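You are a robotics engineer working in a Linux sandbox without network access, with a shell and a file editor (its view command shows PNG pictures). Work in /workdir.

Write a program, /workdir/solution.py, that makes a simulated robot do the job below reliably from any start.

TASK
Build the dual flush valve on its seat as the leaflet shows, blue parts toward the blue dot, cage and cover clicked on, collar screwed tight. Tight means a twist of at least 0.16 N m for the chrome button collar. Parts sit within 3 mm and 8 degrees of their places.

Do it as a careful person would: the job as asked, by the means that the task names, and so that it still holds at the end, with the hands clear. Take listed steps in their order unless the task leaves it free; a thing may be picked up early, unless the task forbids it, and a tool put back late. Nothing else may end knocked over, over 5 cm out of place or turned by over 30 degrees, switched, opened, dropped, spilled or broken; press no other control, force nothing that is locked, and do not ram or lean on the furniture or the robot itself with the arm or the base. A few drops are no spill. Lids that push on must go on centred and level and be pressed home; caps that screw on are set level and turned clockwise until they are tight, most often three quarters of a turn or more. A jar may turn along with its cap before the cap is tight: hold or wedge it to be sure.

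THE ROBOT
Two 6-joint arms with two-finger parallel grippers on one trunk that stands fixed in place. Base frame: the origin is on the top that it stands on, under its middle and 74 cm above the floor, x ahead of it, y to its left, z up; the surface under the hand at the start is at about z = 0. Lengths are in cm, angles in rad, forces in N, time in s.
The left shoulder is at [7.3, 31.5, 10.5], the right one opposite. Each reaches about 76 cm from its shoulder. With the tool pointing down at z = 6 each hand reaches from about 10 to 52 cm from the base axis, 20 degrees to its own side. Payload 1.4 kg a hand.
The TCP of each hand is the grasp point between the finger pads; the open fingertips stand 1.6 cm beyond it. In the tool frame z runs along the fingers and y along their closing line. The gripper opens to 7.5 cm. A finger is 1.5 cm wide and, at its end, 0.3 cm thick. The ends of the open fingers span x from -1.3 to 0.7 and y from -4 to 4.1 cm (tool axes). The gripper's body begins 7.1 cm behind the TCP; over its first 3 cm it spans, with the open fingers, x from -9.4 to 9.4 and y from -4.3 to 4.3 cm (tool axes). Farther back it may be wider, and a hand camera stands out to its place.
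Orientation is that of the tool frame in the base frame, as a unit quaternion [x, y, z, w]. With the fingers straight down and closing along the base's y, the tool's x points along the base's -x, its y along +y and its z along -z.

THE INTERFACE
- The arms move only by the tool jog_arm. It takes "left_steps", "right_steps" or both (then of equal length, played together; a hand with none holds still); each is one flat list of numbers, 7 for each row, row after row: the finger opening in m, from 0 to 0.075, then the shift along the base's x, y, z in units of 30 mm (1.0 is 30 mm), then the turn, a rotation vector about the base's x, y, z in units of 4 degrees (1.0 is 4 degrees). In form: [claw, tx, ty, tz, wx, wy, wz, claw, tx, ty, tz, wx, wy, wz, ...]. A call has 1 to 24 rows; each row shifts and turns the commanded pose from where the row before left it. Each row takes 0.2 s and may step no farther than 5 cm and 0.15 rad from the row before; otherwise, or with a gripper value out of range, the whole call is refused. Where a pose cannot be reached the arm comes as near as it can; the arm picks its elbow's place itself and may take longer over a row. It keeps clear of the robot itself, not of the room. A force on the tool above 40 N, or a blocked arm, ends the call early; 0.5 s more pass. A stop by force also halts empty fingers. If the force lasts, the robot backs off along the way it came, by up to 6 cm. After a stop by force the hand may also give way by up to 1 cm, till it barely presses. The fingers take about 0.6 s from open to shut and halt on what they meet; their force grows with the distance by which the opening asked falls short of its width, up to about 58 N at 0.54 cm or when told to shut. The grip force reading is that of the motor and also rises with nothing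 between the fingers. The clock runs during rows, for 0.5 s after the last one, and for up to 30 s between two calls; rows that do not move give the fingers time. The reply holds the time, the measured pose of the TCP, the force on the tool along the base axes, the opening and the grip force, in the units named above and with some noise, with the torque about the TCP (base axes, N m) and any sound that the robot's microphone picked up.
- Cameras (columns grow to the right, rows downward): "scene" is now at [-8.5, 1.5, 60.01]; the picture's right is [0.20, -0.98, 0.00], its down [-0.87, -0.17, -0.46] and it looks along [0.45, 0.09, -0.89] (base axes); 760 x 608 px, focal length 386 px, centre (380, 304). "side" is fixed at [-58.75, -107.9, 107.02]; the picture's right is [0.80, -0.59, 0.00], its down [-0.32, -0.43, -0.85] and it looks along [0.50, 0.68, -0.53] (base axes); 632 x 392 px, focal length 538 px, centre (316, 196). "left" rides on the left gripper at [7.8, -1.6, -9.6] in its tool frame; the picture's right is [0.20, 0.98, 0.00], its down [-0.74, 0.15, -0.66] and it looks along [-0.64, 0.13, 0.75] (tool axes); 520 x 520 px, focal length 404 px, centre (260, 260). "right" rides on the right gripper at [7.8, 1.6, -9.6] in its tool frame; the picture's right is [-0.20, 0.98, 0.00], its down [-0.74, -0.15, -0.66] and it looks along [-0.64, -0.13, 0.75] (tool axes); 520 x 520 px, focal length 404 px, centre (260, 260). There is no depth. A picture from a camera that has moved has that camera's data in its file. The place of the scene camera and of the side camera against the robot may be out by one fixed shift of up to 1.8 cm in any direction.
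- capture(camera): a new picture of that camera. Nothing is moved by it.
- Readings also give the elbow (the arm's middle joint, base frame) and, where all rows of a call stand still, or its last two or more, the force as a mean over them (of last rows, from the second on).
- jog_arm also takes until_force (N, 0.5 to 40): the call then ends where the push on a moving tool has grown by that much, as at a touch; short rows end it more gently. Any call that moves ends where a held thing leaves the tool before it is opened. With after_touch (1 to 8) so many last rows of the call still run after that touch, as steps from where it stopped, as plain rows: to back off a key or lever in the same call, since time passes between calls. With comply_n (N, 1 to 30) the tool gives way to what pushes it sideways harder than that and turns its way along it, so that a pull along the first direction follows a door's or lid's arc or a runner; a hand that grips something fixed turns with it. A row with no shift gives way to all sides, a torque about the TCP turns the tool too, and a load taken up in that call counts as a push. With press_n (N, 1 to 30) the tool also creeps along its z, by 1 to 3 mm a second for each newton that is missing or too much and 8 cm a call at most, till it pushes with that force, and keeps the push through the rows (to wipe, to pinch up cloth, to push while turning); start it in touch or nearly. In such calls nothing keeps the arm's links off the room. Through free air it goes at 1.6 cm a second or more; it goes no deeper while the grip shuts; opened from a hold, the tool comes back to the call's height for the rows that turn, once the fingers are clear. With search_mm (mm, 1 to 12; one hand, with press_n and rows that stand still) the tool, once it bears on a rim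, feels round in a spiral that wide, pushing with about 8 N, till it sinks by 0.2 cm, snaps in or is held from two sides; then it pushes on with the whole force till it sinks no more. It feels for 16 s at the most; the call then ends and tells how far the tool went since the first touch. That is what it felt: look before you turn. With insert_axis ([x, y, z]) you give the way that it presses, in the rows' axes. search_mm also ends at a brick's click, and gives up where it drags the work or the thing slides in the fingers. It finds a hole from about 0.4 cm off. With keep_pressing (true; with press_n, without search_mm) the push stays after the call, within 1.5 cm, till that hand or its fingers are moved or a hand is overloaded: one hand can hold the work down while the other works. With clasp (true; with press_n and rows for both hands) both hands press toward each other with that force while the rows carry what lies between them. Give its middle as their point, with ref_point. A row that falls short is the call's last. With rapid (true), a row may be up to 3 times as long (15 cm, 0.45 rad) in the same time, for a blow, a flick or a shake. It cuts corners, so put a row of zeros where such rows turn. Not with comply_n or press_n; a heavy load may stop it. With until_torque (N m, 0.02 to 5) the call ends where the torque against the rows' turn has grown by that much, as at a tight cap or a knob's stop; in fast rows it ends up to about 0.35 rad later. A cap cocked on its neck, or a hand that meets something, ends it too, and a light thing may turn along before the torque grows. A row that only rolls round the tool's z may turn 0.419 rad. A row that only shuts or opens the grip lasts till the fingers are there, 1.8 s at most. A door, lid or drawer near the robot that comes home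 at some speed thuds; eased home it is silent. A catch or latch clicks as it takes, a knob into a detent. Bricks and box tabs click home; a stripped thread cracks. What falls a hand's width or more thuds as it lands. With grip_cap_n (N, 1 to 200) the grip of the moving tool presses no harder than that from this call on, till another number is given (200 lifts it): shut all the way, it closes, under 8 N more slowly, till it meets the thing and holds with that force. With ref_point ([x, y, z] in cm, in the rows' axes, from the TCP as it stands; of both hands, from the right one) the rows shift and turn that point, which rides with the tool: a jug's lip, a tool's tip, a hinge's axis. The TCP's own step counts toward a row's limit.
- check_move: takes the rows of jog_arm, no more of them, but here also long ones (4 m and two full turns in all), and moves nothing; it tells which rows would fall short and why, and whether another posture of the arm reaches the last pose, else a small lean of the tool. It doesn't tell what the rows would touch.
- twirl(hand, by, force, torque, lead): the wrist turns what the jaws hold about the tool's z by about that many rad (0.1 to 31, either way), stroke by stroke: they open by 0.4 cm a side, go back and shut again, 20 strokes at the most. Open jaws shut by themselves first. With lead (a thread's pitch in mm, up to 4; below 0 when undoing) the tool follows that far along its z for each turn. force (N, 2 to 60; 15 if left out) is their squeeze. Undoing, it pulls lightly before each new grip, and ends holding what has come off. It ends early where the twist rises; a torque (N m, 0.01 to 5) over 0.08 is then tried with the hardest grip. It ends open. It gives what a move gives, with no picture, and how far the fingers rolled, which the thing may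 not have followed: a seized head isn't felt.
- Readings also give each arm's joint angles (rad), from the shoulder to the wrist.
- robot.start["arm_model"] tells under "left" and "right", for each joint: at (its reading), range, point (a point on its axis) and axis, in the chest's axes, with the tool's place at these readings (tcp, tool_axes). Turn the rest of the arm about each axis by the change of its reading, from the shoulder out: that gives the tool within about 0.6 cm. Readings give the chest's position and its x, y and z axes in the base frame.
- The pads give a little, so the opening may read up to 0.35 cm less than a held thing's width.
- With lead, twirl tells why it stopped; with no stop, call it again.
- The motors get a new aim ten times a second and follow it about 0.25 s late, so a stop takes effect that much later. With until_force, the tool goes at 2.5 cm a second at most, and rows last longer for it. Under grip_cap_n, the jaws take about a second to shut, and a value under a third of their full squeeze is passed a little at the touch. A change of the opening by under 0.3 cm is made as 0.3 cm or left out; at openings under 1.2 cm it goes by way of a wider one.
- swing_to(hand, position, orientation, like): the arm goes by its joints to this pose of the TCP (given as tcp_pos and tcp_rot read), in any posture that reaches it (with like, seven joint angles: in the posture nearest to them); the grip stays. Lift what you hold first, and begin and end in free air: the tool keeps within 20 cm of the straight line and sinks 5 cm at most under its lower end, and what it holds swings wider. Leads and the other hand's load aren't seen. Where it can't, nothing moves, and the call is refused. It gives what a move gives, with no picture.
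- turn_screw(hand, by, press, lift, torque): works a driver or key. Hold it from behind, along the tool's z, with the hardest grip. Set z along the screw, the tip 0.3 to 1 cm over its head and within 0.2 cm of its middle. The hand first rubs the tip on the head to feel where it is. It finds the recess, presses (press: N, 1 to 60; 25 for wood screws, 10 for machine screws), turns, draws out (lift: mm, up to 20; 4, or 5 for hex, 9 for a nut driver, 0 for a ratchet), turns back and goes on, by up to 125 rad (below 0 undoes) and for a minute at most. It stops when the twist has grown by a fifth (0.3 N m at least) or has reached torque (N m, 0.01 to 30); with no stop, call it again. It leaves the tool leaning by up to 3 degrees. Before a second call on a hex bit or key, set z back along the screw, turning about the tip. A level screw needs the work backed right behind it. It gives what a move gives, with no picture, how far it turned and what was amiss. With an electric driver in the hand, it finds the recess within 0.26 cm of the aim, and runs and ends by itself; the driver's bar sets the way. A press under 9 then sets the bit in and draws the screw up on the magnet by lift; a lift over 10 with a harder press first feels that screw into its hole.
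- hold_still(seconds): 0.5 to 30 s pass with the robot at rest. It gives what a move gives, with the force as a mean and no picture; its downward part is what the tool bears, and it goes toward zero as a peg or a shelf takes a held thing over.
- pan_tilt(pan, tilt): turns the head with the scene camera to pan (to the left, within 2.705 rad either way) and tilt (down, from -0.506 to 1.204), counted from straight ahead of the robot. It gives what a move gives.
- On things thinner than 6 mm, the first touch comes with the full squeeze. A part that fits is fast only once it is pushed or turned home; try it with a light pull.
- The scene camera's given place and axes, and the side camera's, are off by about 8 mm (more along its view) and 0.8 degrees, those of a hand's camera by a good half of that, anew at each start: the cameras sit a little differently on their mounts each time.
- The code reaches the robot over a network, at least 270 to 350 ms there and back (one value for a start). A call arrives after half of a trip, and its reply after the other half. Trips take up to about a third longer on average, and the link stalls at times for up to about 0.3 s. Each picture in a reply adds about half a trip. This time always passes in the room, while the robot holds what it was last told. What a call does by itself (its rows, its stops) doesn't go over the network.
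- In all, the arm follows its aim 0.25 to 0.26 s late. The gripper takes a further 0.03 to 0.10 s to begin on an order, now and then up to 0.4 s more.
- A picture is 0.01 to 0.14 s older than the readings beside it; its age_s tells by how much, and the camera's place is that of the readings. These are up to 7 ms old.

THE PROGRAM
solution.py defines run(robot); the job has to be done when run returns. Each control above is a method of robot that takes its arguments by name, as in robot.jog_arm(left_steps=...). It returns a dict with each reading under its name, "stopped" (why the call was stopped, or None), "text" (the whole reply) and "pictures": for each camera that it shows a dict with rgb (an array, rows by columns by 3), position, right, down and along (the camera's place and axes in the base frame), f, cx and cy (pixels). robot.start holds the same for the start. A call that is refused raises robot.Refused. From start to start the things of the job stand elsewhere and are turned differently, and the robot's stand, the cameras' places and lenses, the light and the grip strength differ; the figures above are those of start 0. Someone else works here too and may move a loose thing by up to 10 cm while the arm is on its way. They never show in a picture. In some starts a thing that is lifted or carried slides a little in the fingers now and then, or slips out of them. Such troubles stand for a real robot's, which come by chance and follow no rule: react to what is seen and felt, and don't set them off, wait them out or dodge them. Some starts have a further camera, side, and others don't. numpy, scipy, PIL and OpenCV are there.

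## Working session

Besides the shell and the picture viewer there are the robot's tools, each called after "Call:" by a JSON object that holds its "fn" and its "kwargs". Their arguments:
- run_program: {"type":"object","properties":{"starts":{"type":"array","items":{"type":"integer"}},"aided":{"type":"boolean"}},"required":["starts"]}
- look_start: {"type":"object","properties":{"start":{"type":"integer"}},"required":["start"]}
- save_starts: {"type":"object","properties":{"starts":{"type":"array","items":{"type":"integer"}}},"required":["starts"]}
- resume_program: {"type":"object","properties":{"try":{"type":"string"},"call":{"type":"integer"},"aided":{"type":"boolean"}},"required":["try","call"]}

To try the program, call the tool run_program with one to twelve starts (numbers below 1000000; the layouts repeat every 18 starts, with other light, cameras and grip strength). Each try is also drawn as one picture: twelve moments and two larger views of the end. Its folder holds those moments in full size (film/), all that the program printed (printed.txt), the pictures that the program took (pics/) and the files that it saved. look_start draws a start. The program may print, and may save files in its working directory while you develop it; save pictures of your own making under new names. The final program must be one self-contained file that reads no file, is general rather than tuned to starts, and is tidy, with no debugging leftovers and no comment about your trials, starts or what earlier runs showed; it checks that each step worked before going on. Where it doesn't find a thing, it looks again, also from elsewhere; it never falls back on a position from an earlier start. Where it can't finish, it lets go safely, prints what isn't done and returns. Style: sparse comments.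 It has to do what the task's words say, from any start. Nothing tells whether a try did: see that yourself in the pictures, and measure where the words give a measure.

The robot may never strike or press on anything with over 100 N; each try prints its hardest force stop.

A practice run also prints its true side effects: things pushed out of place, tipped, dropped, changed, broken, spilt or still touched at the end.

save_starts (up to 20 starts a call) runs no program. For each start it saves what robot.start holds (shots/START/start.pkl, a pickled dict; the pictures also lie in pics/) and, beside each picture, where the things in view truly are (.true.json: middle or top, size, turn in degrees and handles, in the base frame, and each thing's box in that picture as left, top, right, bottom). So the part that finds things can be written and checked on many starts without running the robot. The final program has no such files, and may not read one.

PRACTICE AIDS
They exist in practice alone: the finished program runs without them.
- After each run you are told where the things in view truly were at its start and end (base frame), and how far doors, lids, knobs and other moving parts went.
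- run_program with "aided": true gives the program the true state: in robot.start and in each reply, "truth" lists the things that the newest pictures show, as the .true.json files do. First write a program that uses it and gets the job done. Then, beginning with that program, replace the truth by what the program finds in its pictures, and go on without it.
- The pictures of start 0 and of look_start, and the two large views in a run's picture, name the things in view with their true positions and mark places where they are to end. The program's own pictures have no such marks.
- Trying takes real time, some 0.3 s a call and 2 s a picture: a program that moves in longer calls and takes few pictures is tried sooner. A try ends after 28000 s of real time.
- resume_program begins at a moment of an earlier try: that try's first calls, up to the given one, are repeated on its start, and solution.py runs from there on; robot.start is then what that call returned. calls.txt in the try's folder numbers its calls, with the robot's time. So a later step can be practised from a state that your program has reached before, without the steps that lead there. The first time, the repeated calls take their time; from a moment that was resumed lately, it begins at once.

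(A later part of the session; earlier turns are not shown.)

```bash
cd /workdir && cat src/f_find.py src/d_fit.py
```

```text
# ---------------------------------------------------------------- finding things

def likeness(c, material, level=0.0):
    """How well tints c go with a face of this material; level runs from -1 (upright) to 1 (facing up)."""
    want = TINT[material]
    d = np.linalg.norm(c[..., :2] - want[:2], axis=-1) / (0.07 + 0.36 * norm(want[:2]))
    light = c[..., 2] - want[2] - 0.28 * level
    if material == TABLE:
        light = np.maximum(light, 0) * 1.1
    elif material == WOOD:
        d, light = d * 1.6, light * 1.3
    elif material == CHROME:
        d, light = (d * 0.7, np.minimum(light, 0) * 1.5) if level > 0 else (d * 0.5, np.maximum(light + 0.1, 0) * 1.2)
    return 1 / (1 + (d * d + (light / 0.42) ** 2) ** 2)


def table_mask(view, bodies):
    """The pixels that show the table and neither the robot nor one of the bodies."""
    c = tint(cv2.resize(view.smooth, None, fx=0.25, fy=0.25, interpolation=cv2.INTER_AREA)) - view.bias
    px = np.stack(np.meshgrid(np.arange(c.shape[1]), np.arange(c.shape[0])), -1) * 4 + 1.5
    ground = view.ground(px)
    near = (np.abs(ground[..., :2] - (30, 0)) < (50, 110)).all(-1)
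    brown = cv2.erode(((likeness(c, TABLE) > 0.8) & near).astype(np.uint8), np.ones((3, 3)))
    _, labels, stats, _ = cv2.connectedComponentsWithStats(brown)
    large = np.isin(labels, 1 + np.flatnonzero(stats[1:, 4] > 150))
    mask = np.zeros(c.shape[:2], np.uint8) if view.arm is None else near.astype(np.uint8)
    if large.any():
        cv2.fillConvexPoly(mask, cv2.convexHull(np.argwhere(large)[:, ::-1].astype(np.int32)), 1)
    taken = cast(view.scenery(bodies), view.T[:3, 3], view.rays(px.reshape(-1, 2)))[3] >= 0
    taken = (taken | view.hidden(ground.reshape(-1, 3))).reshape(mask.shape) | (px[..., 1] > view.size[1])
    mask[cv2.dilate(taken.astype(np.uint8), cv2.getStructuringElement(cv2.MORPH_CROSS, (3, 3))) > 0] = 0
    return cv2.resize(mask, view.rgb.shape[1::-1], interpolation=cv2.INTER_NEAREST) > 0


def blobs(view, mask, thing):
    """Middles and sizes (in pixels) of patches in the thing's colour that are large enough to be it."""
    c = tint(view.smooth) - view.bias
    colour = WHITE if thing.colour == CHROME else thing.colour
    like = np.maximum(likeness(c, colour, 1), likeness(c, colour, -0.5))
    patch = like > (np.maximum(0.6, likeness(c, TABLE) + 0.2) if colour == WOOD else 0.5)
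    count, _, stats, middles = cv2.connectedComponentsWithStats(
        cv2.morphologyEx((patch & mask).astype(np.uint8), cv2.MORPH_CLOSE, np.ones((3, 3))))
    found = []
    for (x, y, w, h, area), middle in zip(stats[1:], middles[1:]):
        scale = view.f / norm(view.ground(middle, 1.0) - view.T[:3, 3])
        least = 0.012 if thing.colour == CHROME else 0.06
        if area > max(5, least * (thing.shape.radius * scale) ** 2) and max(w, h) < 24 * scale:
            found.append((area / scale ** 2, np.array([x + w / 2, y + h / 2]), max(w, h) / 2))
    return [b[1:] for b in sorted(found, key=lambda b: -b[0])[:14]]


def colour_matches(view, mask, thing, rest, middle, size):
    """Poses of the thing, resting near a patch, with how well the picture's colours bear each out."""
    height = move(rest, thing.shape.middle)[2]
    spot = view.ground(middle, height)
    scale = view.f / ((spot - view.T[:3, 3]) @ view.T[:3, 2])
    radius = thing.shape.radius * scale
    step = max(1.0, radius / 18)
    n = int(1.2 * radius / step) + 4
    m = n + int((abs(size - 0.8 * radius) + 0.3 * radius) / step) + 2
    small, wide = (middle + step * np.stack(np.meshgrid(g, g), -1) for g in (np.arange(-n, n + 1), np.arange(-m, m + 1)))
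    c = tint(view.sample(wide)) - view.bias
    clear = cv2.remap(mask.astype(np.uint8), wide.astype(np.float32), None, cv2.INTER_NEAREST) > 0
    maps, found = {}, []

    def mean_likeness(where, material, level):
        if (material, level) not in maps:
            maps[material, level] = np.where(clear, likeness(c, material, level), 0.4).astype(np.float32)
        return cv2.matchTemplate(maps[material, level], where.astype(np.float32), cv2.TM_CCORR) / where.sum()

    upright = abs(rest[2, 2]) > 0.99
    count = (1 if thing.turns == 0 else 24 // thing.turns) if upright else 24
    rays = view.rays(small.reshape(-1, 2))
    for yaw in np.arange(count) * 15 * DEG:
        T = pose(rz(yaw), spot * [1, 1, 0]) @ rest
        _, material, normal, owner = (a.reshape(small.shape[:2] + a.shape[1:]) for a in cast([Body(thing.shape, T)], view.T[:3, 3], rays))
        inside = (owner >= 0).astype(np.uint8)
        around = cv2.dilate(inside, np.ones((7, 7))) > cv2.dilate(inside, np.ones((3, 3)))
        faces = [(around, TABLE, 0)] + [((inside > 0) & (material == k) & ((normal[..., 2] > 0.45) == (level > 0)), k, level)
                                        for k in np.unique(material[inside > 0]) for level in (-1, 1)]
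        faces = [(np.sqrt(face[0].sum()) * (2.5 if face[1] in (BLUE, GREEN) else 1), mean_likeness(*face))
                 for face in faces if face[0].sum() > 3]
        score = np.exp(sum(w * np.log(0.1 + 0.9 * np.maximum(s, 0)) for w, s in faces) / sum(w for w, _ in faces))
        row, column = np.unravel_index(score.argmax(), score.shape)
        found.append((score[row, column], pose(rz(yaw), view.ground(wide[row + n, column + n], height) * [1, 1, 0]) @ rest))
    return found


def on_table(thing, rest, view):
    """The belief that the thing rests on the table, which a hand's camera may see a little too high or aslant."""
    give = 0.01 if view.arm is None else 0.4
    roll = 8 if abs(rest[1, 2]) > 0.9 else 2 * give
    return Tie(thing, spread((2, 2, give), (2 * give, roll, 15)), handle=inv(rest) @ shift(*move(rest, thing.shape.middle)))


def find(view, thing, bodies, near=None):
    """Poses on the table where the picture may show the thing, each after its score, the best first."""
    mask = table_mask(view, bodies)
    matches, found = [], []
    for middle, size in blobs(view, mask, thing):
        if near is None or norm((view.ground(middle, 1.0) - near)[:2]) < 16:
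            for rest, odds in zip(thing.rests, thing.odds):
                best = sorted(colour_matches(view, mask, thing, rest, middle, size), key=lambda m: -m[0])[:2]
                matches += [(score * odds, T, rest, odds) for score, T in best]
    for score, T, rest, odds in sorted(matches, key=lambda m: -m[0])[:7]:
        body = Body(thing.shape, T)
        px = max(3.0, 0.45 * view.f / norm(body.middle() - view.T[:3, 3]))
        edges, _ = fit([(view, body)], bodies + [body], [body], [on_table(body, rest, view)], (px, px / 2 + 1.5, 2))
        score = max(score, np.sqrt(score * 0.9 * odds * colour_support(view, body, bodies)[0]))
        found.append((score * np.sqrt(edges[0].support()[0]), body.T))
    return sorted(found, key=lambda m: -m[0])


def colour_support(view, body, bodies):
    """How well the picture's colours go with the body, and the share of the body that is in sight."""
    corners = view.project(move(body.T, body.shape.points))
    px = np.stack(np.meshgrid(*np.linspace(corners.min(0), corners.max(0), 36).T), -1).reshape(-1, 2)
    eye, rays = view.T[:3, 3], view.rays(px)
    dist, material, normal, owner = cast([body], eye, rays)
    seen = (owner == 0) & view.inside(px) & ~view.hidden(eye + rays * dist[:, None])
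    seen &= cast(view.scenery([b for b in bodies if b is not body]), eye, rays)[0] > dist - 0.05
    if seen.sum() < 5:
        return 0.0, 0.0
    c = tint(view.sample(px)) - view.bias
    scores, weights = [], []
    for k in np.unique(material[seen]):
        face = c[seen & (material == k)]
        scores.append(np.max([likeness(face, k, level) for level in (-2, -1, 0, 1)], 0).mean())
        weights.append(np.sqrt(len(face)) * (2.5 if k in (BLUE, GREEN) else 1))
    return float(np.exp(np.average(np.log(0.1 + 0.9 * np.array(scores)), weights=weights))), seen.sum() / (owner == 0).sum()


def track(view, shape, T, bodies, give, reach):
    """The pose near T, within about give, that fits the picture best, after its score."""
    body = Body(shape, T)
    bodies = bodies + [body]
    tie = Tie(body, give)
    shift_body(view, body, bodies, reach)
    edges, _ = fit([(view, body)], bodies, [body], [tie], (min(reach, 9), 5, 2.5))
    return 0.9 * colour_support(view, body, bodies)[0] * np.sqrt(edges[0].support()[0]), body.T


def streak(view, rod, T):
    """A score for a rod at T that is too thin for the picture to show its colour unmixed."""
    around = np.stack(np.meshgrid(*[np.arange(-2, 2.1, 0.5)] * 2), -1).reshape(-1, 2)
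    px = view.project(move(T, np.outer(np.linspace(2, 3.5, 4), UP)))[:, None] + around
    c = tint(view.sample(px))[..., :2] - view.bias[:2] - TINT[TABLE, :2]
    u, v = want = TINT[rod.colour, :2] - TINT[TABLE, :2]
    share = (c @ want - 0.5 * np.abs(c @ (v, -u))) / (want @ want)
    return min(3 * (share.max(1).mean() - 0.2), 0.56) * view.inside(px).all(), T


def find_leaflet(view, leaflet, bodies):
    """The leaflet's pose, from where its pale face meets the table."""
    c = tint(view.smooth) - view.bias
    face = cv2.GaussianBlur(likeness(c, WHITE, 0.3) - likeness(c, TABLE), (0, 0), 1.5)
    x, y, yaw = (g.ravel() for g in np.meshgrid(np.arange(42, 76, 0.7), np.arange(-45, 46, 1.0), np.arange(-24, 25, 2) * DEG))
    T = pose(rz(yaw), np.c_[x, y, 0 * x])
    along = np.linspace(-20, 20, 11)
    probes = ([(-9.2, a, 0.8) for a in along] + [(-9.65 + 0.58 * z, 20.2 * s, z) for z in (2, 5) for s in (-1, 1)],
              [(-10.8, a, 0) for a in along] + [(-9.65 + 0.58 * z, 22.2 * s, z) for z in (2, 5) for s in (-1, 1)])
    inner, outer = (np.clip(view.project(move(T, P)), 0, view.size - 1).astype(int) for P in probes)
    score = (face[inner[..., 1], inner[..., 0]] - face[outer[..., 1], outer[..., 0]]).mean(1) / 2
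    body = Body(leaflet.shape, T[score.argmax()])
    fit([(view, body)], bodies + [body], [body], [on_table(body, np.eye(4), view)], (5, 3))
    return score.max(), body.T


def outline_shift(view, body, bodies, reach):
    """The ray to the body's middle, and the ray to where the picture shows it, within reach pixels."""
    edges, px = Edges(view, body, bodies), view.project(body.middle())
    return view.rays(px), view.rays(px + (edges.best_shift(reach, 1.5)[0] if len(edges.local) > 8 else 0))


def turn_view(view, body, bodies, reach):
    believed, seen = outline_shift(view, body, bodies, reach)
    view.T = pose(turn_onto(seen, believed) @ view.T[:3, :3], view.T[:3, 3])


def shift_body(view, body, bodies, reach):
    believed, seen = outline_shift(view, body, bodies, reach)
    body.T = pose(p=(seen - believed) * norm(body.middle() - view.T[:3, 3])) @ body.T


def mount_from_fingers(view, jaws, mount):
    """Where a hand's camera sits in its tool frame, from its picture of the fingers."""
    view = copy(view)
    view.T, view.screens, view.balls = mount, [], view.balls[:0]
    tie, fingers = Tie(view, spread(0.7, 0.6)), Body(jaws, np.eye(4))
    believed, seen = outline_shift(view, fingers, [fingers], 45)
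    view.T = pose(p=(believed - seen) * norm(mount[:3, 3])) @ mount
    fit([(view, fingers)], [fingers], [view], [tie], (20, 14, 9, 6, 4, 2.5), noise=2.0)
    return view.T
# ---------------------------------------------------------------- fitting models to pictures

def tint(rgb):
    x = np.log(np.maximum(rgb, 0) + 8.0)
    return np.stack([x[..., 0] - x[..., 1], x[..., 1] - x[..., 2], x.mean(-1)], -1)


class View:
    """A picture with its camera's pose T, which a fit may refine."""

    def __init__(self, picture, T=None):
        self.rgb = np.ascontiguousarray(picture["rgb"])
        self.f, self.centre = picture["f"], np.array([picture["cx"], picture["cy"]]) - 0.5
        u, _, v = np.linalg.svd(np.array([picture["right"], picture["down"], picture["along"]], float).T)
        self.T = pose(u @ v, picture["position"]) if T is None else T
        self.size = np.array(self.rgb.shape[1::-1])
        self.smooth = cv2.GaussianBlur(self.rgb.astype(np.float32), (0, 0), 0.6)
        self.screens, self.balls, self.arm = [], np.zeros((0, 4)), None
        c = tint(self.smooth[::6, ::6].reshape(-1, 3))
        brown = (np.abs(c[:, :2] - TINT[TABLE, :2]) < 0.2).all(1) & (c[:, 0] > 0.75 * c[:, 1])
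        self.bias = np.array([0, 0, 4.5])
        if brown.sum() > 200:
            self.bias = np.median(c[brown], 0) - TINT[TABLE]

    def project(self, P):
        c = (np.asarray(P, float) - self.T[:3, 3]) @ self.T[:3, :3]
        return self.centre + self.f * c[..., :2] / np.maximum(c[..., 2:], 0.5)

    def rays(self, px):
        d = (np.asarray(px, float) - self.centre) / self.f
        return unit(np.concatenate([d, np.ones(d.shape[:-1] + (1,))], -1)) @ self.T[:3, :3].T

    def ground(self, px, z=0.0):
        d = self.rays(px)
        return self.T[:3, 3] + d * ((z - self.T[2, 3]) / np.minimum(d[..., 2:], -1e-3))

    def inside(self, px, border=2):
        return ((px > border) & (px < self.size - 1 - border)).all(-1)

    def sample(self, px):
        px = np.asarray(px, np.float32)
        flat = px.reshape(len(px), -1, 2)
        return cv2.remap(self.smooth, flat, None, cv2.INTER_LINEAR, borderMode=cv2.BORDER_REPLICATE).reshape(
            px.shape[:-1] + (3,))

    def hidden(self, P):
        """Which points lie behind the robot's links."""
        eye = self.T[:3, 3]
        rays, to = unit(P - eye), self.balls[:, :3] - eye
        ahead = rays @ to.T
        near = (to ** 2).sum(1) - ahead ** 2 < self.balls[:, 3] ** 2
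        return (near & (ahead > 0) & (ahead < np.linalg.norm(P - eye, axis=1)[:, None])).any(1)

    def scenery(self, bodies):
        return list(bodies) + [Body(shape, self.T @ T) for shape, T in self.screens]


class Edges:
    """The visible edges of one body in one view, and the picture's edges that may match them."""

    def __init__(self, view, body, bodies):
        self.view, self.body = view, body
        eye = view.T[:3, 3]
        local, along = body.shape.edges(move(inv(body.T), eye))
        P = move(body.T, local)
        px = view.project(P)
        step = (view.project(P + 0.01 * along @ body.T[:3, :3].T) - px) * 100
        length = np.linalg.norm(step, axis=1)
        k = np.flatnonzero(view.inside(px, 3) & (length > 0.25) & ((P - eye) @ view.T[:3, 2] > 2))
        k = k[~view.hidden(P[k])]
        scenery = view.scenery(bodies)
        depth = np.linalg.norm(P[k] - eye, axis=1)
        seen = cast(scenery, eye, unit(P[k] - eye))[0] > depth - 0.05
        k, depth = k[seen], depth[seen]
        across = unit(step[k])[:, ::-1] * [1, -1]
        reach = np.minimum(0.5, 0.03 * view.f / depth)[:, None]
        (da, ma, na, _), (db, mb, nb, _) = (cast(scenery, eye, view.rays(px[k] + s * reach * across)) for s in (-1, 1))
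        apart = np.abs(da - db) > 0.5
        real = ((ma != mb) | apart | ((na * nb).sum(1) < 0.85)) & (np.minimum(da, db) > depth - 0.6)
        self.index, self.local, self.px, self.across = k[real], local[k[real]], px[k[real]], across[real]
        self.sides = np.c_[ma, mb][real]
        self.front = (db < da)[real].astype(int)
        self.apart = apart[real]
        self.rise = (nb[:, 2] - na[:, 2])[real]
        plain = (ma == mb)[real]
        self.weight = np.minimum(length[self.index] / 4, 1.5) * np.where(plain, 0.35, 1.0)

    def strength(self, colours, spread):
        """How well colour profiles across the edges (last but one axis) look like these edges at each step."""
        d = np.diff(colours, axis=-2)
        light = d.mean(-1)
        size = np.sqrt(light ** 2 + ((d - light[..., None]) ** 2).sum(-1))
        c = tint(colours) - self.view.bias
        n = colours.shape[-2]
        at = np.arange(n - 1)
        a, b = c[:, np.maximum(at - spread + 1, 0)], c[:, np.minimum(at + spread, n - 1)]
        want_a, want_b = TINT[self.sides[:, 0]][:, None], TINT[self.sides[:, 1]][:, None]
        scale = np.array([1, 1, 0.3])
        want, got = (want_b - want_a) * scale, (b - a) * scale
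        share = (want * got).sum(-1) / ((want ** 2).sum(-1) + 1e-6)
        plain = (self.sides[:, 0] == self.sides[:, 1])[:, None]
        shiny = (self.sides == CHROME).any(1)[:, None]
        shade = np.where((self.rise[:, None] * light < 0) & (np.abs(self.rise) > 0.45)[:, None], 0.35, 1.0)
        fit = np.where(shiny, 0.8, np.where(plain, shade, np.clip(share / 0.4, 0.06, 1)))
        off = [np.linalg.norm((x - w)[..., :2], axis=-1) / (0.22 + 0.5 * np.linalg.norm(w[..., :2], axis=-1))
               for x, w in ((a, want_a), (b, want_b))]
        own = np.where(plain, np.maximum(*off), np.where(self.front[:, None] == 0, *off))
        fit = fit * np.where(shiny, 1.0, 1 / (1 + own ** 4))
        contrast = (np.abs(got[..., 2]) / 0.3 + np.linalg.norm(got[..., :2], axis=-1))
        contrast = np.minimum(contrast, size * 2 * spread / (colours[:, 1:].mean(-1) + 8) * 2)
        return size, fit * contrast ** 2 / (contrast ** 2 + 0.15 ** 2)

    def search(self, reach):
        """Keeps the best few edges within reach pixels across each model edge."""
        s = np.arange(-reach - 1.5, reach + 1.6, 0.5)
        line = self.px[:, None] + s[None, :, None] * self.across[:, None]
        side = self.across[:, None, ::-1] * [1, -1]
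        colours = sum(self.view.sample(line + t * side) for t in (-1.2, 0, 1.2)) / 3
        size, score = self.strength(colours, 3)
        size = cv2.GaussianBlur(size, (3, 1), 0)
        low, mid, high = size[:, :-2], size[:, 1:-1], size[:, 2:]
        score = np.where((mid > low) & (mid >= high), score[:, 1:-1], 0)
        where = (s[1:-2] + 0.25) + 0.25 * (low - high) / np.minimum(low - 2 * mid + high, -1e-6)
        best = np.argsort(-score * np.exp(-(where / (2 * reach)) ** 2), 1)[:, :4]
        self.score = np.take_along_axis(score, best, 1)
        self.offset = np.where(self.score > 0, np.take_along_axis(where, best, 1), 99.0)

    def misses(self):
        px = self.view.project(move(self.body.T, self.local))
        return self.offset - ((px - self.px) * self.across).sum(1)[:, None]

    def matched(self, blur):
        """Offset of each point to its likeliest edge, and the weight of that match."""
        miss = self.misses()
        w = self.score * np.exp(-0.5 * (miss / blur) ** 2)
        total = w.sum(1)
        return (w * miss).sum(1) / (total + 1e-9), self.weight * total / (total + 0.15)

    def slopes(self):
        """How the points move across their edges with a nudge of the body and of the camera."""
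        view = self.view
        P = move(self.body.T, self.local)
        c = (P - view.T[:3, 3]) @ view.T[:3, :3]
        g = np.c_[self.across, -(self.across * c[:, :2]).sum(1) / c[:, 2]] * (view.f / c[:, 2:]) @ view.T[:3, :3].T
        return np.c_[g, np.cross(P - self.body.T[:3, 3], g)], -np.c_[g, np.cross(P - view.T[:3, 3], g)]

    def support(self, blur=1.0):
        """The share of the model's edges that the picture bears out, and how much edge there is."""
        if len(self.local) <= 3:
            return 0.0, 0.0
        best = (self.score * np.exp(-0.5 * (self.misses() / blur) ** 2)).max(1)
        return float(best @ self.weight / self.weight.sum()), float(self.weight.sum())

    def best_shift(self, reach, step=1.0, most=160):
        """The shift of the whole outline in the picture, within reach pixels, that fits best."""
        k = np.argsort(-self.weight * (1 + 0.8 * np.sin(np.arange(len(self.weight)) * 2.4)))[:most]
        few = object.__new__(Edges)
        few.view = self.view
        for name in ("px", "across", "sides", "front", "rise", "weight"):
            setattr(few, name, getattr(self, name)[k])
        g = np.arange(-reach, reach + 0.1, step)
        shifts = np.stack(np.meshgrid(g, g), -1).reshape(-1, 2)
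        shifts = shifts[np.linalg.norm(shifts, axis=1) <= reach]
        side = few.across[:, ::-1] * [1, -1]
        lanes = np.arange(-reach, reach + 2.9, 3.0)
        s = np.arange(-reach - 3, reach + 3.1, 1.0)
        maps = []
        for lane in lanes:
            line = (few.px + lane * side)[:, None] + s[None, :, None] * few.across[:, None]
            maps.append(few.strength(self.view.sample(line), 2)[1])
        maps = np.stack(maps, 1).astype(np.float32)
        maps = cv2.GaussianBlur(maps.reshape(-1, len(s) - 1), (0, 0), sigmaX=max(1.0, reach / 14), sigmaY=0.01)
        maps = maps.reshape(len(k), len(lanes), -1)
        i = np.rint((side @ shifts.T + reach) / 3).astype(int)
        j = np.rint(few.across @ shifts.T + reach + 2.5).astype(int)
        total = few.weight @ maps[np.arange(len(k))[:, None], i, j] / few.weight.sum()
        best = np.argmax(total * (1 - 0.15 * (shifts ** 2).sum(1) / reach ** 2))
        return shifts[best], float(total[best])


class Tie:
    """A belief that thing.T @ handle lies at expected in the frame of base (or the base frame), within spread."""

    def __init__(self, thing, spread, base=None, handle=None, expected=None):
        self.thing, self.base, self.spread = thing, base, np.asarray(spread, float)
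        self.handle = np.eye(4) if handle is None else handle
        self.expected = self.now() if expected is None else expected

    def now(self):
        T = self.thing.T @ self.handle
        return T if self.base is None else inv(self.base.T) @ T

    def linear(self):
        """The scaled error along the expected frame's axes, and its slopes for both ends."""
        want = self.expected if self.base is None else self.base.T @ self.expected
        got = self.thing.T @ self.handle
        axes = np.kron(np.eye(2), want[:3, :3].T) / self.spread[:, None]
        slopes = {}
        for end, sign in ((self.thing, 1), (self.base, -1)):
            if end is not None:
                J = np.eye(6)
                J[:3, 3:] = np.cross(np.eye(3), got[:3, 3] - end.T[:3, 3]).T
                slopes[id(end)] = sign * axes @ J
        return axes @ gap(want, got), slopes


def spread(length, angle):
    return np.r_[np.broadcast_to(length, 3), np.broadcast_to(angle, 3) * DEG]


def fit(pairs, bodies, free, ties, reaches=(8, 4, 2.5), noise=1.0):
    """Moves the free views and bodies till the edges of each (view, body) pair match the pictures."""
    slot = {id(thing): slice(6 * i, 6 * i + 6) for i, thing in enumerate(free)}
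    for reach in reaches:
        found = [Edges(view, body, bodies) for view, body in pairs]
        used = [e for e in found if len(e.local) > 3]
        for e in used:
            e.search(reach)
        for blur in np.maximum(reach * np.array([0.6, 0.45, 0.33, 0.25, 0.25]), 0.7):
            H, g = np.eye(6 * len(free)) * 1e-4, np.zeros(6 * len(free))
            terms = []
            for e in used:
                miss, w = e.matched(blur)
                w = np.sqrt(w) / (noise * max(1.0, blur))
                terms.append((-miss * w, {id(end): J * w[:, None] for end, J in zip((e.body, e.view), e.slopes())}))
            for error, slopes in terms + [tie.linear() for tie in ties]:
                ends = [(slot[key], J) for key, J in slopes.items() if key in slot]
                for a, Ja in ends:
                    g[a] += Ja.T @ error
                    for b, Jb in ends:
                        H[a, b] += Ja.T @ Jb
            step = -np.linalg.solve(H, g)
            for thing in free:
                thing.T = nudge(thing.T, step[slot[id(thing)]])
    return found, np.linalg.inv(H)
```

```bash
cd /workdir && cat src/a_geom.py src/e_kin.py dev/debug.py dev/build.py dev/sum.sh dev/lg.sh dev/replay.py dev/sub.py; ls runs | tail -12; df -h . | tail -1
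```

```text
"""Builds the dual flush valve with two arms, guided by 3D models fitted to the pictures. Lengths in cm."""
from copy import copy
from functools import lru_cache

import cv2
import numpy as np
from scipy.optimize import least_squares
from scipy.spatial import ConvexHull

cv2.setNumThreads(1)
PI = np.pi
DEG = PI / 180
UP = np.array([0.0, 0.0, 1.0])


# ---------------------------------------------------------------- geometry

def rot(w):
    return cv2.Rodrigues(np.asarray(w, float))[0]


def rotvec(R):
    v = np.array([R[2, 1] - R[1, 2], R[0, 2] - R[2, 0], R[1, 0] - R[0, 1]]) / 2
    s, c = norm(v), (R[0, 0] + R[1, 1] + R[2, 2] - 1) / 2
    if s > 1e-6:
        return v * (np.arctan2(s, c) / s)
    return v if c > 0 else cv2.Rodrigues(np.ascontiguousarray(R))[0].ravel()


def axis_turn(i, angle):
    R = np.zeros(np.shape(angle) + (3, 3))
    j, k = (i + 1) % 3, (i + 2) % 3
    R[..., i, i] = 1
    R[..., j, j] = R[..., k, k] = np.cos(angle)
    R[..., k, j] = np.sin(angle)
    R[..., j, k] = -R[..., k, j]
    return R


def rx(angle):
    return axis_turn(0, angle)


def ry(angle):
    return axis_turn(1, angle)


def rz(angle):
    return axis_turn(2, angle)


def pose(R=np.eye(3), p=(0, 0, 0)):
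    T = np.zeros(np.broadcast_shapes(np.shape(R)[:-2], np.shape(p)[:-1]) + (4, 4))
    T[..., :3, :3], T[..., :3, 3], T[..., 3, 3] = R, p, 1
    return T


def shift(x=0.0, y=0.0, z=0.0):
    return pose(p=np.stack(np.broadcast_arrays(x, y, z), -1))


def inv(T):
    R = np.swapaxes(T[..., :3, :3], -1, -2)
    return pose(R, -(R @ T[..., :3, 3:])[..., 0])


def move(T, P):
    """Points P (3 or n x 3) carried by the pose or poses T."""
    P = np.asarray(P, float)
    return P @ np.swapaxes(T[..., :3, :3], -1, -2) + (T[..., None, :3, 3] if P.ndim > 1 else T[..., :3, 3])


def nudge(T, d):
    """T shifted by d[:3] and turned about its own origin by d[3:], in base axes."""
    return pose(rot(d[3:]) @ T[:3, :3], T[:3, 3] + d[:3])


def gap(A, B):
    """The nudge that takes A to B."""
    return np.concatenate([B[:3, 3] - A[:3, 3], rotvec(B[:3, :3] @ A[:3, :3].T)])


def norm(v):
    return float(np.sqrt(np.dot(v, v)))


def unit(v):
    v = np.asarray(v, float)
    return v / (np.linalg.norm(v, axis=-1, keepdims=True) + 1e-12)


def wrap(a, period=2 * PI):
    return (a + period / 2) % period - period / 2


def yaw_of(T):
    return np.arctan2(T[..., 1, 0], T[..., 0, 0])


def lean_of(T):
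    return np.arccos(np.clip(T[..., 2, 2], -1, 1))


def turn_onto(a, b):
    v = np.cross(a, b)
    return rot(unit(v) * np.arctan2(norm(v), np.dot(a, b)))


def quat_matrix(q):
    q = unit(q) * (1 if q[3] >= 0 else -1)
    return rot(unit(q[:3]) * 2 * np.arctan2(norm(q[:3]), q[3]))


# ---------------------------------------------------------------- kinematics

SIDE = {"left": -1, "right": 1}
LOW = np.array([-2.58, -1.536, 0.5, -1.536, 0.035, -2.06])
HIGH = np.array([3.02, 2.06, 3.054, 1.536, 3.107, 2.06])
DOWN = np.diag([-1.0, 1.0, -1.0])
UPPER_ARM, FOREARM, WRIST, HAND = 26.4, np.array([24.5, 0, 6.0]), 7.4, np.array([4.4, 0, 16.63])


def chain(side, q):
    """The tool pose, and a point on each joint's axis with its direction, for joint angles q (... x 6)."""
    q = np.moveaxis(np.asarray(q, float), -1, 0)
    A = rz(side * q[0])
    foot = np.array([6, -30 * side, 10.5]) + 0 * A[..., 0]
    shoulder = foot + 2 * A[..., 0]
    elbow = shoulder + UPPER_ARM * (A @ ry(q[1]))[..., 2]
    wrist = elbow + A @ ry(q[1] + q[2] - PI / 2) @ FOREARM
    B = A @ ry(q[1] + q[2] + q[3] - PI)
    knuckle = wrist - WRIST * B[..., 2]
    C = B @ rx(-side * (q[4] - PI / 2))
    R = C @ rz(-side * q[5]) @ DOWN
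    points = np.stack([foot, shoulder, elbow, wrist, knuckle, knuckle], -2)
    axes = np.stack([side * A[..., 2], A[..., 1], A[..., 1], A[..., 1], -side * B[..., 0], -side * C[..., 2]], -2)
    return pose(R, knuckle + R @ HAND), points, axes


def forward(side, q):
    return chain(side, q)[0]


def jacobian(side, q, point):
    _, points, axes = chain(side, q)
    return np.c_[np.cross(axes, point - points), axes].T


def inverse(side, T):
    """Joint angles for tool poses T; they lie outside the joints' ranges where T is out of reach."""
    R = T[..., :3, :3]
    w = T[..., :3, 3] - R @ HAND - [6, -30 * side, 10.5]
    heading = np.arctan2(w[..., 1], w[..., 0])
    M = rz(-heading) @ R @ DOWN
    pitch = np.arctan2(M[..., 0, 2], M[..., 2, 2])
    r, z = np.hypot(w[..., 0], w[..., 1]) - 2 + WRIST * np.sin(pitch), w[..., 2] + WRIST * np.cos(pitch)
    fore = norm(FOREARM)
    c = (r * r + z * z - UPPER_ARM ** 2 - fore ** 2) / (2 * UPPER_ARM * fore)
    bend = np.arccos(np.clip(c, -1, 1))
    q2 = np.arctan2(r, z) - np.arctan2(fore * np.sin(bend), UPPER_ARM + fore * np.cos(bend))
    q3 = bend + np.arctan2(FOREARM[2], FOREARM[0])
    q5 = PI / 2 + side * np.arcsin(np.clip(M[..., 1, 2], -1, 1))
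    q6 = -side * np.arctan2(M[..., 1, 0], M[..., 1, 1])
    return np.stack([side * heading, q2, q3, pitch + PI - q2 - q3, q5, q6], -1)


def margin(q):
    """How far the joints are from their ends, and the wrist from standing over the arm's foot."""
    fore = q[..., 1] + q[..., 2] - PI / 2
    out = 2 + UPPER_ARM * np.sin(q[..., 1]) + FOREARM[0] * np.cos(fore) + FOREARM[2] * np.sin(fore) + WRIST * np.cos(fore + q[..., 3])
    return np.minimum(np.minimum(q - LOW, HIGH - q).min(-1), (out - 4) / 20)


def tool_pose(point, heading, tilt):
    """The tool at point with level jaws, its fingers leaning by tilt from straight down toward heading."""
    return pose(rz(heading) @ ry(-np.asarray(tilt)) @ DOWN, point)


def beads(a, b, radius, n):
    """Balls (x, y, z, radius) in a row from a to b."""
    at = np.linspace(0, 1, n)[:, None]
    centres = np.asarray(a, float)[..., None, :] * (1 - at) + np.asarray(b, float)[..., None, :] * at
    return np.concatenate([centres, np.full(centres.shape[:-1] + (1,), radius)], -1)


def carry_balls(T, balls):
    centres = move(T, balls[:, :3])
    return np.concatenate([centres, np.broadcast_to(balls[:, 3:], centres.shape[:-1] + (1,))], -1)


def arm_balls(side, q):
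    """Balls that fill the arm from the shoulder to the gripper's motor."""
    T, points, axes = chain(side, q)
    _, shoulder, elbow, wrist, knuckle, _ = np.moveaxis(points, -2, 0)
    across = axes[..., 1, :]
    along = unit(wrist - elbow)
    crook = elbow + 5.5 * np.cross(along, across) + 1.5 * along
    outward = -side * axes[..., 4, :]
    return np.concatenate([beads(shoulder, elbow, np.linspace([4.5], [6.0], 7), 7), beads(crook, wrist, 4.3, 7),
                           beads(wrist + 4 * outward, knuckle + 6 * outward, 3.8, 2),
                           beads(knuckle, knuckle + 6 * T[..., :3, 2], 3.5, 3)], -2)


def palm_balls(side, width):
    """Balls that fill the gripper's body and camera, in tool axes."""
    rails = [beads((x, -3.2, -8.3), (x, 3.2, -8.3), 1.6, 4) for x in (-8.3, -5.7, -3.1, -0.5)]
    sleds = [beads((-9.2, s * (width / 2 + 1.3), -6.3), (-0.4, s * (width / 2 + 1.3), -6.3), 1.4, 5) for s in (-1, 1)]
    stalk = [beads((0.5, 0.5 * side, -11), (5, 1.2 * side, -10.5), 1.0, 3), [(8.4, 1.7 * side, -10.3, 2.2)]]
    return np.vstack(rails + sleds + stalk + [[(-8.8, 0, -11.5, 2.6)]])


def finger_balls(width):
    """Balls that fill both fingers, in tool axes."""
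    rows = []
    for z, far, back in ((1.57, -0.45, 0.3), (1.05, -1.05, 0.41), (0.4, -1.55, 0.52), (-0.3, -2.25, 0.64), (-1.1, -3.0, 0.8),
                         (-2.1, -3.9, 1.2), (-3.3, -4.95, 1.7), (-4.6, -7.6, 2.25)):
        r = back / 2
        n = int((0.72 - far - back) / (0.35 + r)) + 2
        rows += [beads((0.72 - r, s * (width / 2 + r), z), (far + r, s * (width / 2 + r), z), r, n) for s in (-1, 1)]
    return np.vstack(rows)




# ================================================================ development only
import os, pickle, time, traceback
np.set_printoptions(precision=2, suppress=True, linewidth=200)
DEV = dict(n=0, calls=0, log=open("log.txt", "w"), t0=time.time(), job=None, truth={})
RESUME = None
STOP = None
FORGET = None


def say(*a):
    print(f"[{DEV['calls']}]", *a, file=DEV["log"], flush=True)


def six(d):
    return "[" + " ".join(f"{x * 10:.1f}" for x in d[:3]) + "mm " + " ".join(f"{x / DEG:.1f}" for x in d[3:]) + "deg]"


def overlay(view, edges):
    im = cv2.resize(view.rgb[:int(view.size[1]), :, ::-1], None, fx=1.5, fy=1.5, interpolation=cv2.INTER_CUBIC)
    for e in edges:
        if e.view is view and len(e.local):
            px = view.project(move(e.body.T, e.local))
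            ok = (e.score * np.exp(-0.5 * e.misses() ** 2)).max(1) > 0.25 if hasattr(e, "score") else np.ones(len(px), bool)
            for p, o in zip(px, ok):
                q = ((p + 0.5) * 1.5 - 0.5) * 16
                cv2.circle(im, (int(q[0]), int(q[1])), 14, (255, 0, 255) if o else (0, 255, 255), -1, cv2.LINE_AA, 4)
    return im


def save(tag, views, edges):
    name = f"o{DEV['calls']:04d}_{tag.replace(' ', '_')}.jpg"
    cv2.imwrite(name, np.hstack([overlay(v, edges) for v in views]), [cv2.IMWRITE_JPEG_QUALITY, 80])


def state_of(job):
    arms = [{k: v for k, v in vars(a).items() if k not in ("robot", "held")} | {"held": a.held and a.held.name} for a in job.arms]
    things = {t.name: {k: v for k, v in vars(t).items() if k in ("T", "doubt", "fitted", "not_at", "last_seen", "odds")} for t in job.things}
    return dict(arms=arms, things=things, head_error=job.head_error, clicks=job.robot.clicks)


def restore(job, s):
    names = {t.name: t for t in job.things}
    for t in job.things:
        vars(t).update(s["things"][t.name])
    for a, d in zip(job.arms, s["arms"]):
        vars(a).update(d)
        a.held = names.get(d["held"])
    job.head_error = s["head_error"]
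    job.robot.clicks = s.get("clicks", sum(p.fitted and p.push > 0 for p in job.parts))
    for p in job.parts:
        if FORGET and FORGET in p.name: p.T = None
        if p.fitted:
            p.T = p.spun_like(p.T, p.home())


def checkpoint(tag=""):
    if DEV["job"] is not None:
        DEV.setdefault("states", {})[DEV["calls"]] = pickle.dumps(state_of(DEV["job"]))


def note(tag, **k):
    part, arm = k.get("part"), k.get("arm")
    name = part.name if part else ""
    if tag == "calibrated":
        m = k["misfit"][:6 * len(k["sightings"])].reshape(-1, 6) * spread(0.08, 0.2)
        say(tag, len(k["sightings"]), "seat", k["x"][:3], (k["x"][3:].reshape(2, -1) * k["doubts"] * np.r_[[1e3] * 11, 10, 10, 10]).round().astype(int).tolist(), "rms", six(np.sqrt((m ** 2).mean(0))))
    elif tag == "begin":
        if part.fitted:
            return
        say("=====", name, f"{time.time() - DEV['t0']:.0f}s")
        checkpoint()
        if STOP and name == STOP:
            raise SystemExit
    elif tag == "plan":
        G = k["G"]
        say(tag, name, arm.name, "cost %.1f+%.1f" % k["cost"], "tilt %.0f" % (np.arctan2(-G[2, 0], -G[2, 2]) / DEG), "tcp z %.2f" % G[2, 3], "at", part.T[:3, 3],
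            k.get("release", ""), [(T[:2, 3].round(), round(T[2, 2], 1)) for T in k.get("chain", [])])
    elif tag == "inspect":
        b = Body(part.shape, k["T"])
        e = Edges(k["view"], b, k["bodies"] + [b])
        if len(e.local) > 3:
            e.search(2)
        say(tag, name, "score %.2f" % k["score"], "edges %.2f %.0f" % (e.support() if len(e.local) > 3 else (0, 0)), "moved", six(gap(part.T, part.spun_like(k["T"], part.T))), "z %.2f" % k["T"][2, 3])
        save("inspect " + name, [k["view"]], [e])
    elif tag in ("held", "placed"):
        sup = lambda f: " ".join("%.2f/%.0f" % e.support() for e in k["edges"] if f(e) and len(e.local) > 3)
        say(tag, name, "own", sup(lambda e: e.body is part), "base", sup(lambda e: e.body is part.base), *(("grip", six(k["moved"]), "local", six(k["local"])) if tag == "held" else ()))
        save(tag + " " + name, k["views"], k["edges"])
    elif tag == "trouble":
        say("TROUBLE", k["what"] if isinstance(k["what"], Trouble) else "\n".join(l for l in traceback.format_exc().splitlines() if not l.strip().startswith(("~", "^")))[-900:])
    elif tag in ("hover", "result"):
        say("  " + tag, name, six(k["off"]))
    elif arm is not None:
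        say("  " + tag, {a: b for a, b in k.items() if a not in ("arm", "miss", "part")}, six(k["miss"]) if "miss" in k else "", "F", arm.force, "M", arm.torque, "w", arm.width)
    else:
        say(tag, k)


class Spy:
    def __init__(self, robot):
        self.inner, self.start, self.Refused = robot, robot.start, robot.Refused

    def __getattr__(self, name):
        def call(**k):
            reply = getattr(self.inner, name)(**k)
            DEV["calls"] += 1
            if name == "jog_arm":
                DEV.setdefault("jogs", []).append((DEV["calls"], k, {a: b for a, b in reply.items() if a != "pictures"}))
            extra = [l for l in reply["text"].split("\n") if not l.startswith(("left_", "right_", "clock", "chest", "head pan", "left joints", "right joints"))]
            if name == "jog_arm" and (reply["stopped"] or any(w in reply["text"].lower() for w in ("reach", "heard"))):
                say("   REPLY", reply["stopped"], extra)
            for t in reply.get("truth") or []:
                DEV["truth"][t["name"]] = t
            return reply
        return call


real_run, real_init, real_survey = run, Job.__init__, Job.survey


def dev_init(self, robot):
    if RESUME:
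        robot.start = pickle.load(open(f"/workdir/runs/{RESUME[0]}/start.pkl", "rb"))
    pickle.dump(robot.start, open("start.pkl", "wb"))
    real_init(self, robot)
    DEV["job"] = self


def dev_survey(self):
    if RESUME:
        restore(self, pickle.loads(pickle.load(open(f"/workdir/runs/{RESUME[0]}/states.pkl", "rb"))[RESUME[1]]))
        DEV["calls"] = RESUME[1]
    else:
        real_survey(self)
        say("found", {t.name: None if t.T is None else t.middle()[:2].round(1).tolist() for t in self.things})
        DEV["found"] = 1
    return True


Job.__init__, Job.survey = dev_init, dev_survey


def run(robot):
    try:
        real_run(Spy(robot))
    except SystemExit:
        checkpoint()
    except Exception:
        say("\n".join(l for l in traceback.format_exc().splitlines() if not l.strip().startswith(("~", "^")))[-900:])
        print(traceback.format_exc().splitlines()[-1])
    finally:
        say("end", f"{time.time() - DEV['t0']:.0f}s")
        pickle.dump(DEV.get("states", {}), open("states.pkl", "wb"))
        pickle.dump(DEV.get("jogs", []), open("jogs.pkl", "wb"))
"""build.py [final] [RESUME=run,call] [STOP=part] [EXTRA=file]"""
import glob,sys,re
src=''.join(open(f).read().rstrip('\n')+'\n\n\n' for f in sorted(glob.glob('/workdir/src/*.py'))).rstrip('\n')+'\n'
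a=dict(x.split('=') for x in sys.argv[1:] if '=' in x)
if 'final' in sys.argv:
    src=''.join(l for l in src.splitlines(True) if not l.strip().startswith('note('))
else:
    d=open('/workdir/dev/debug.py').read()
    if 'RESUME' in a: r,c=a['RESUME'].split(','); d=d.replace('RESUME = None',f'RESUME = ("{r}", {c})')
    if 'STOP' in a: d=d.replace('STOP = None',f'STOP = "{a["STOP"]}"')
    if 'FORGET' in a: d=d.replace('FORGET = None',f'FORGET = "{a["FORGET"]}"')
    src+=d
    if 'EXTRA' in a: src+='\n'+open(a['EXTRA']).read()
open('/workdir/solution.py','w').write(src); compile(src,'s','exec'); print(len(src.splitlines()),'lines')
#!/bin/bash
# sum.sh run-prefix : troubles, odd results and timing
for d in /workdir/runs/$1*; do echo "== $(basename $d) $(tail -1 $d/log.txt)"; grep "TROUBLE\|REPLY\|Error" $d/log.txt | grep -v "heard: snap'\]" | cut -c1-170 | head -${2:-14}
awk '/sunk/{n++} /result/{r++} /set down/{s++} /hover/{h++} END{print "   sunk",n,"results",r,"setdowns",s,"hovers",h}' $d/log.txt; grep "result.*button" $d/log.txt | tail -2; done
#!/bin/bash
# lg.sh run [from call]
grep -v "settle\|\] search" /workdir/runs/$1/log.txt | awk -v c=${2:-0} '{n=$1; gsub(/[][]/,"",n); if (n+0>=c || $1 !~ /^\[/) print}' | sed "s/np.float64//g; s/array//g; s/ M \[[^]]*\]//; s/, 'text': None//" | cut -c1-${3:-230}
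"""Offline: restore a job state and serve stored pictures."""
exec(open('/workdir/dev/lib.py').read())
from PIL import Image
def load_pic(path):
    d=json.load(open(path[:-4]+'.json')); d['rgb']=np.array(Image.open(path).convert('RGB')); return d
class Fake:
    def __init__(s,run): s.run=run; s.start=pickle.load(open(f'/workdir/runs/{run}/start.pkl','rb')); s.queue=[]
    def capture(s,camera):
        f=s.queue.pop(0); assert camera in f,(f,camera); return {'pictures':{camera:load_pic(f)}}
def restored(run,call=None):
    st=pickle.load(open(f'/workdir/runs/{run}/states.pkl','rb')); s=pickle.loads(st[call or max(st)])
    r=Fake(run); job=Job(r); names={t.name:t for t in job.things}
    for t in job.things: vars(t).update(s['things'][t.name])
    for a,d in zip(job.arms,s['arms']): vars(a).update(d); a.held=names.get(d['held'])
    job.head_error=s['head_error']; return job,r
def pic_of(run,call):
    caps=[int(l.split()[0]) for l in open(f'/workdir/runs/{run}/calls.txt') if 'capture' in l]
    fs=sorted((f for f in glob.glob(f'/workdir/runs/{run}/pics/*.png') if not os.path.basename(f).startswith('000_')),key=lambda f:int(os.path.basename(f).split('_')[0]))
    return fs[len(fs)-len(caps)+caps.index(call)]
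import glob
def _p(p): return glob.glob(f'/workdir/src/{p}_*.py')[0] if len(p)==1 else '/workdir/'+p
def sub(p,a,b):
    p=_p(p); s=open(p).read(); assert s.count(a)==1,(p,s.count(a),a); open(p,'w').write(s.replace(a,b))
def between(p,a,b,new):
    p=_p(p); s=open(p).read(); i=s.index(a); j=s.index(b,i) if b else len(s); open(p,'w').write(s[:i]+new+s[j:])
039_start0
040_start19
040_start20
040_start22
040_start24
041_start19
042_start20
042_start21
042_start22
042_start24
042_start25
042_start26
/dev/vda        252G  3.3G   78G   5% /
```

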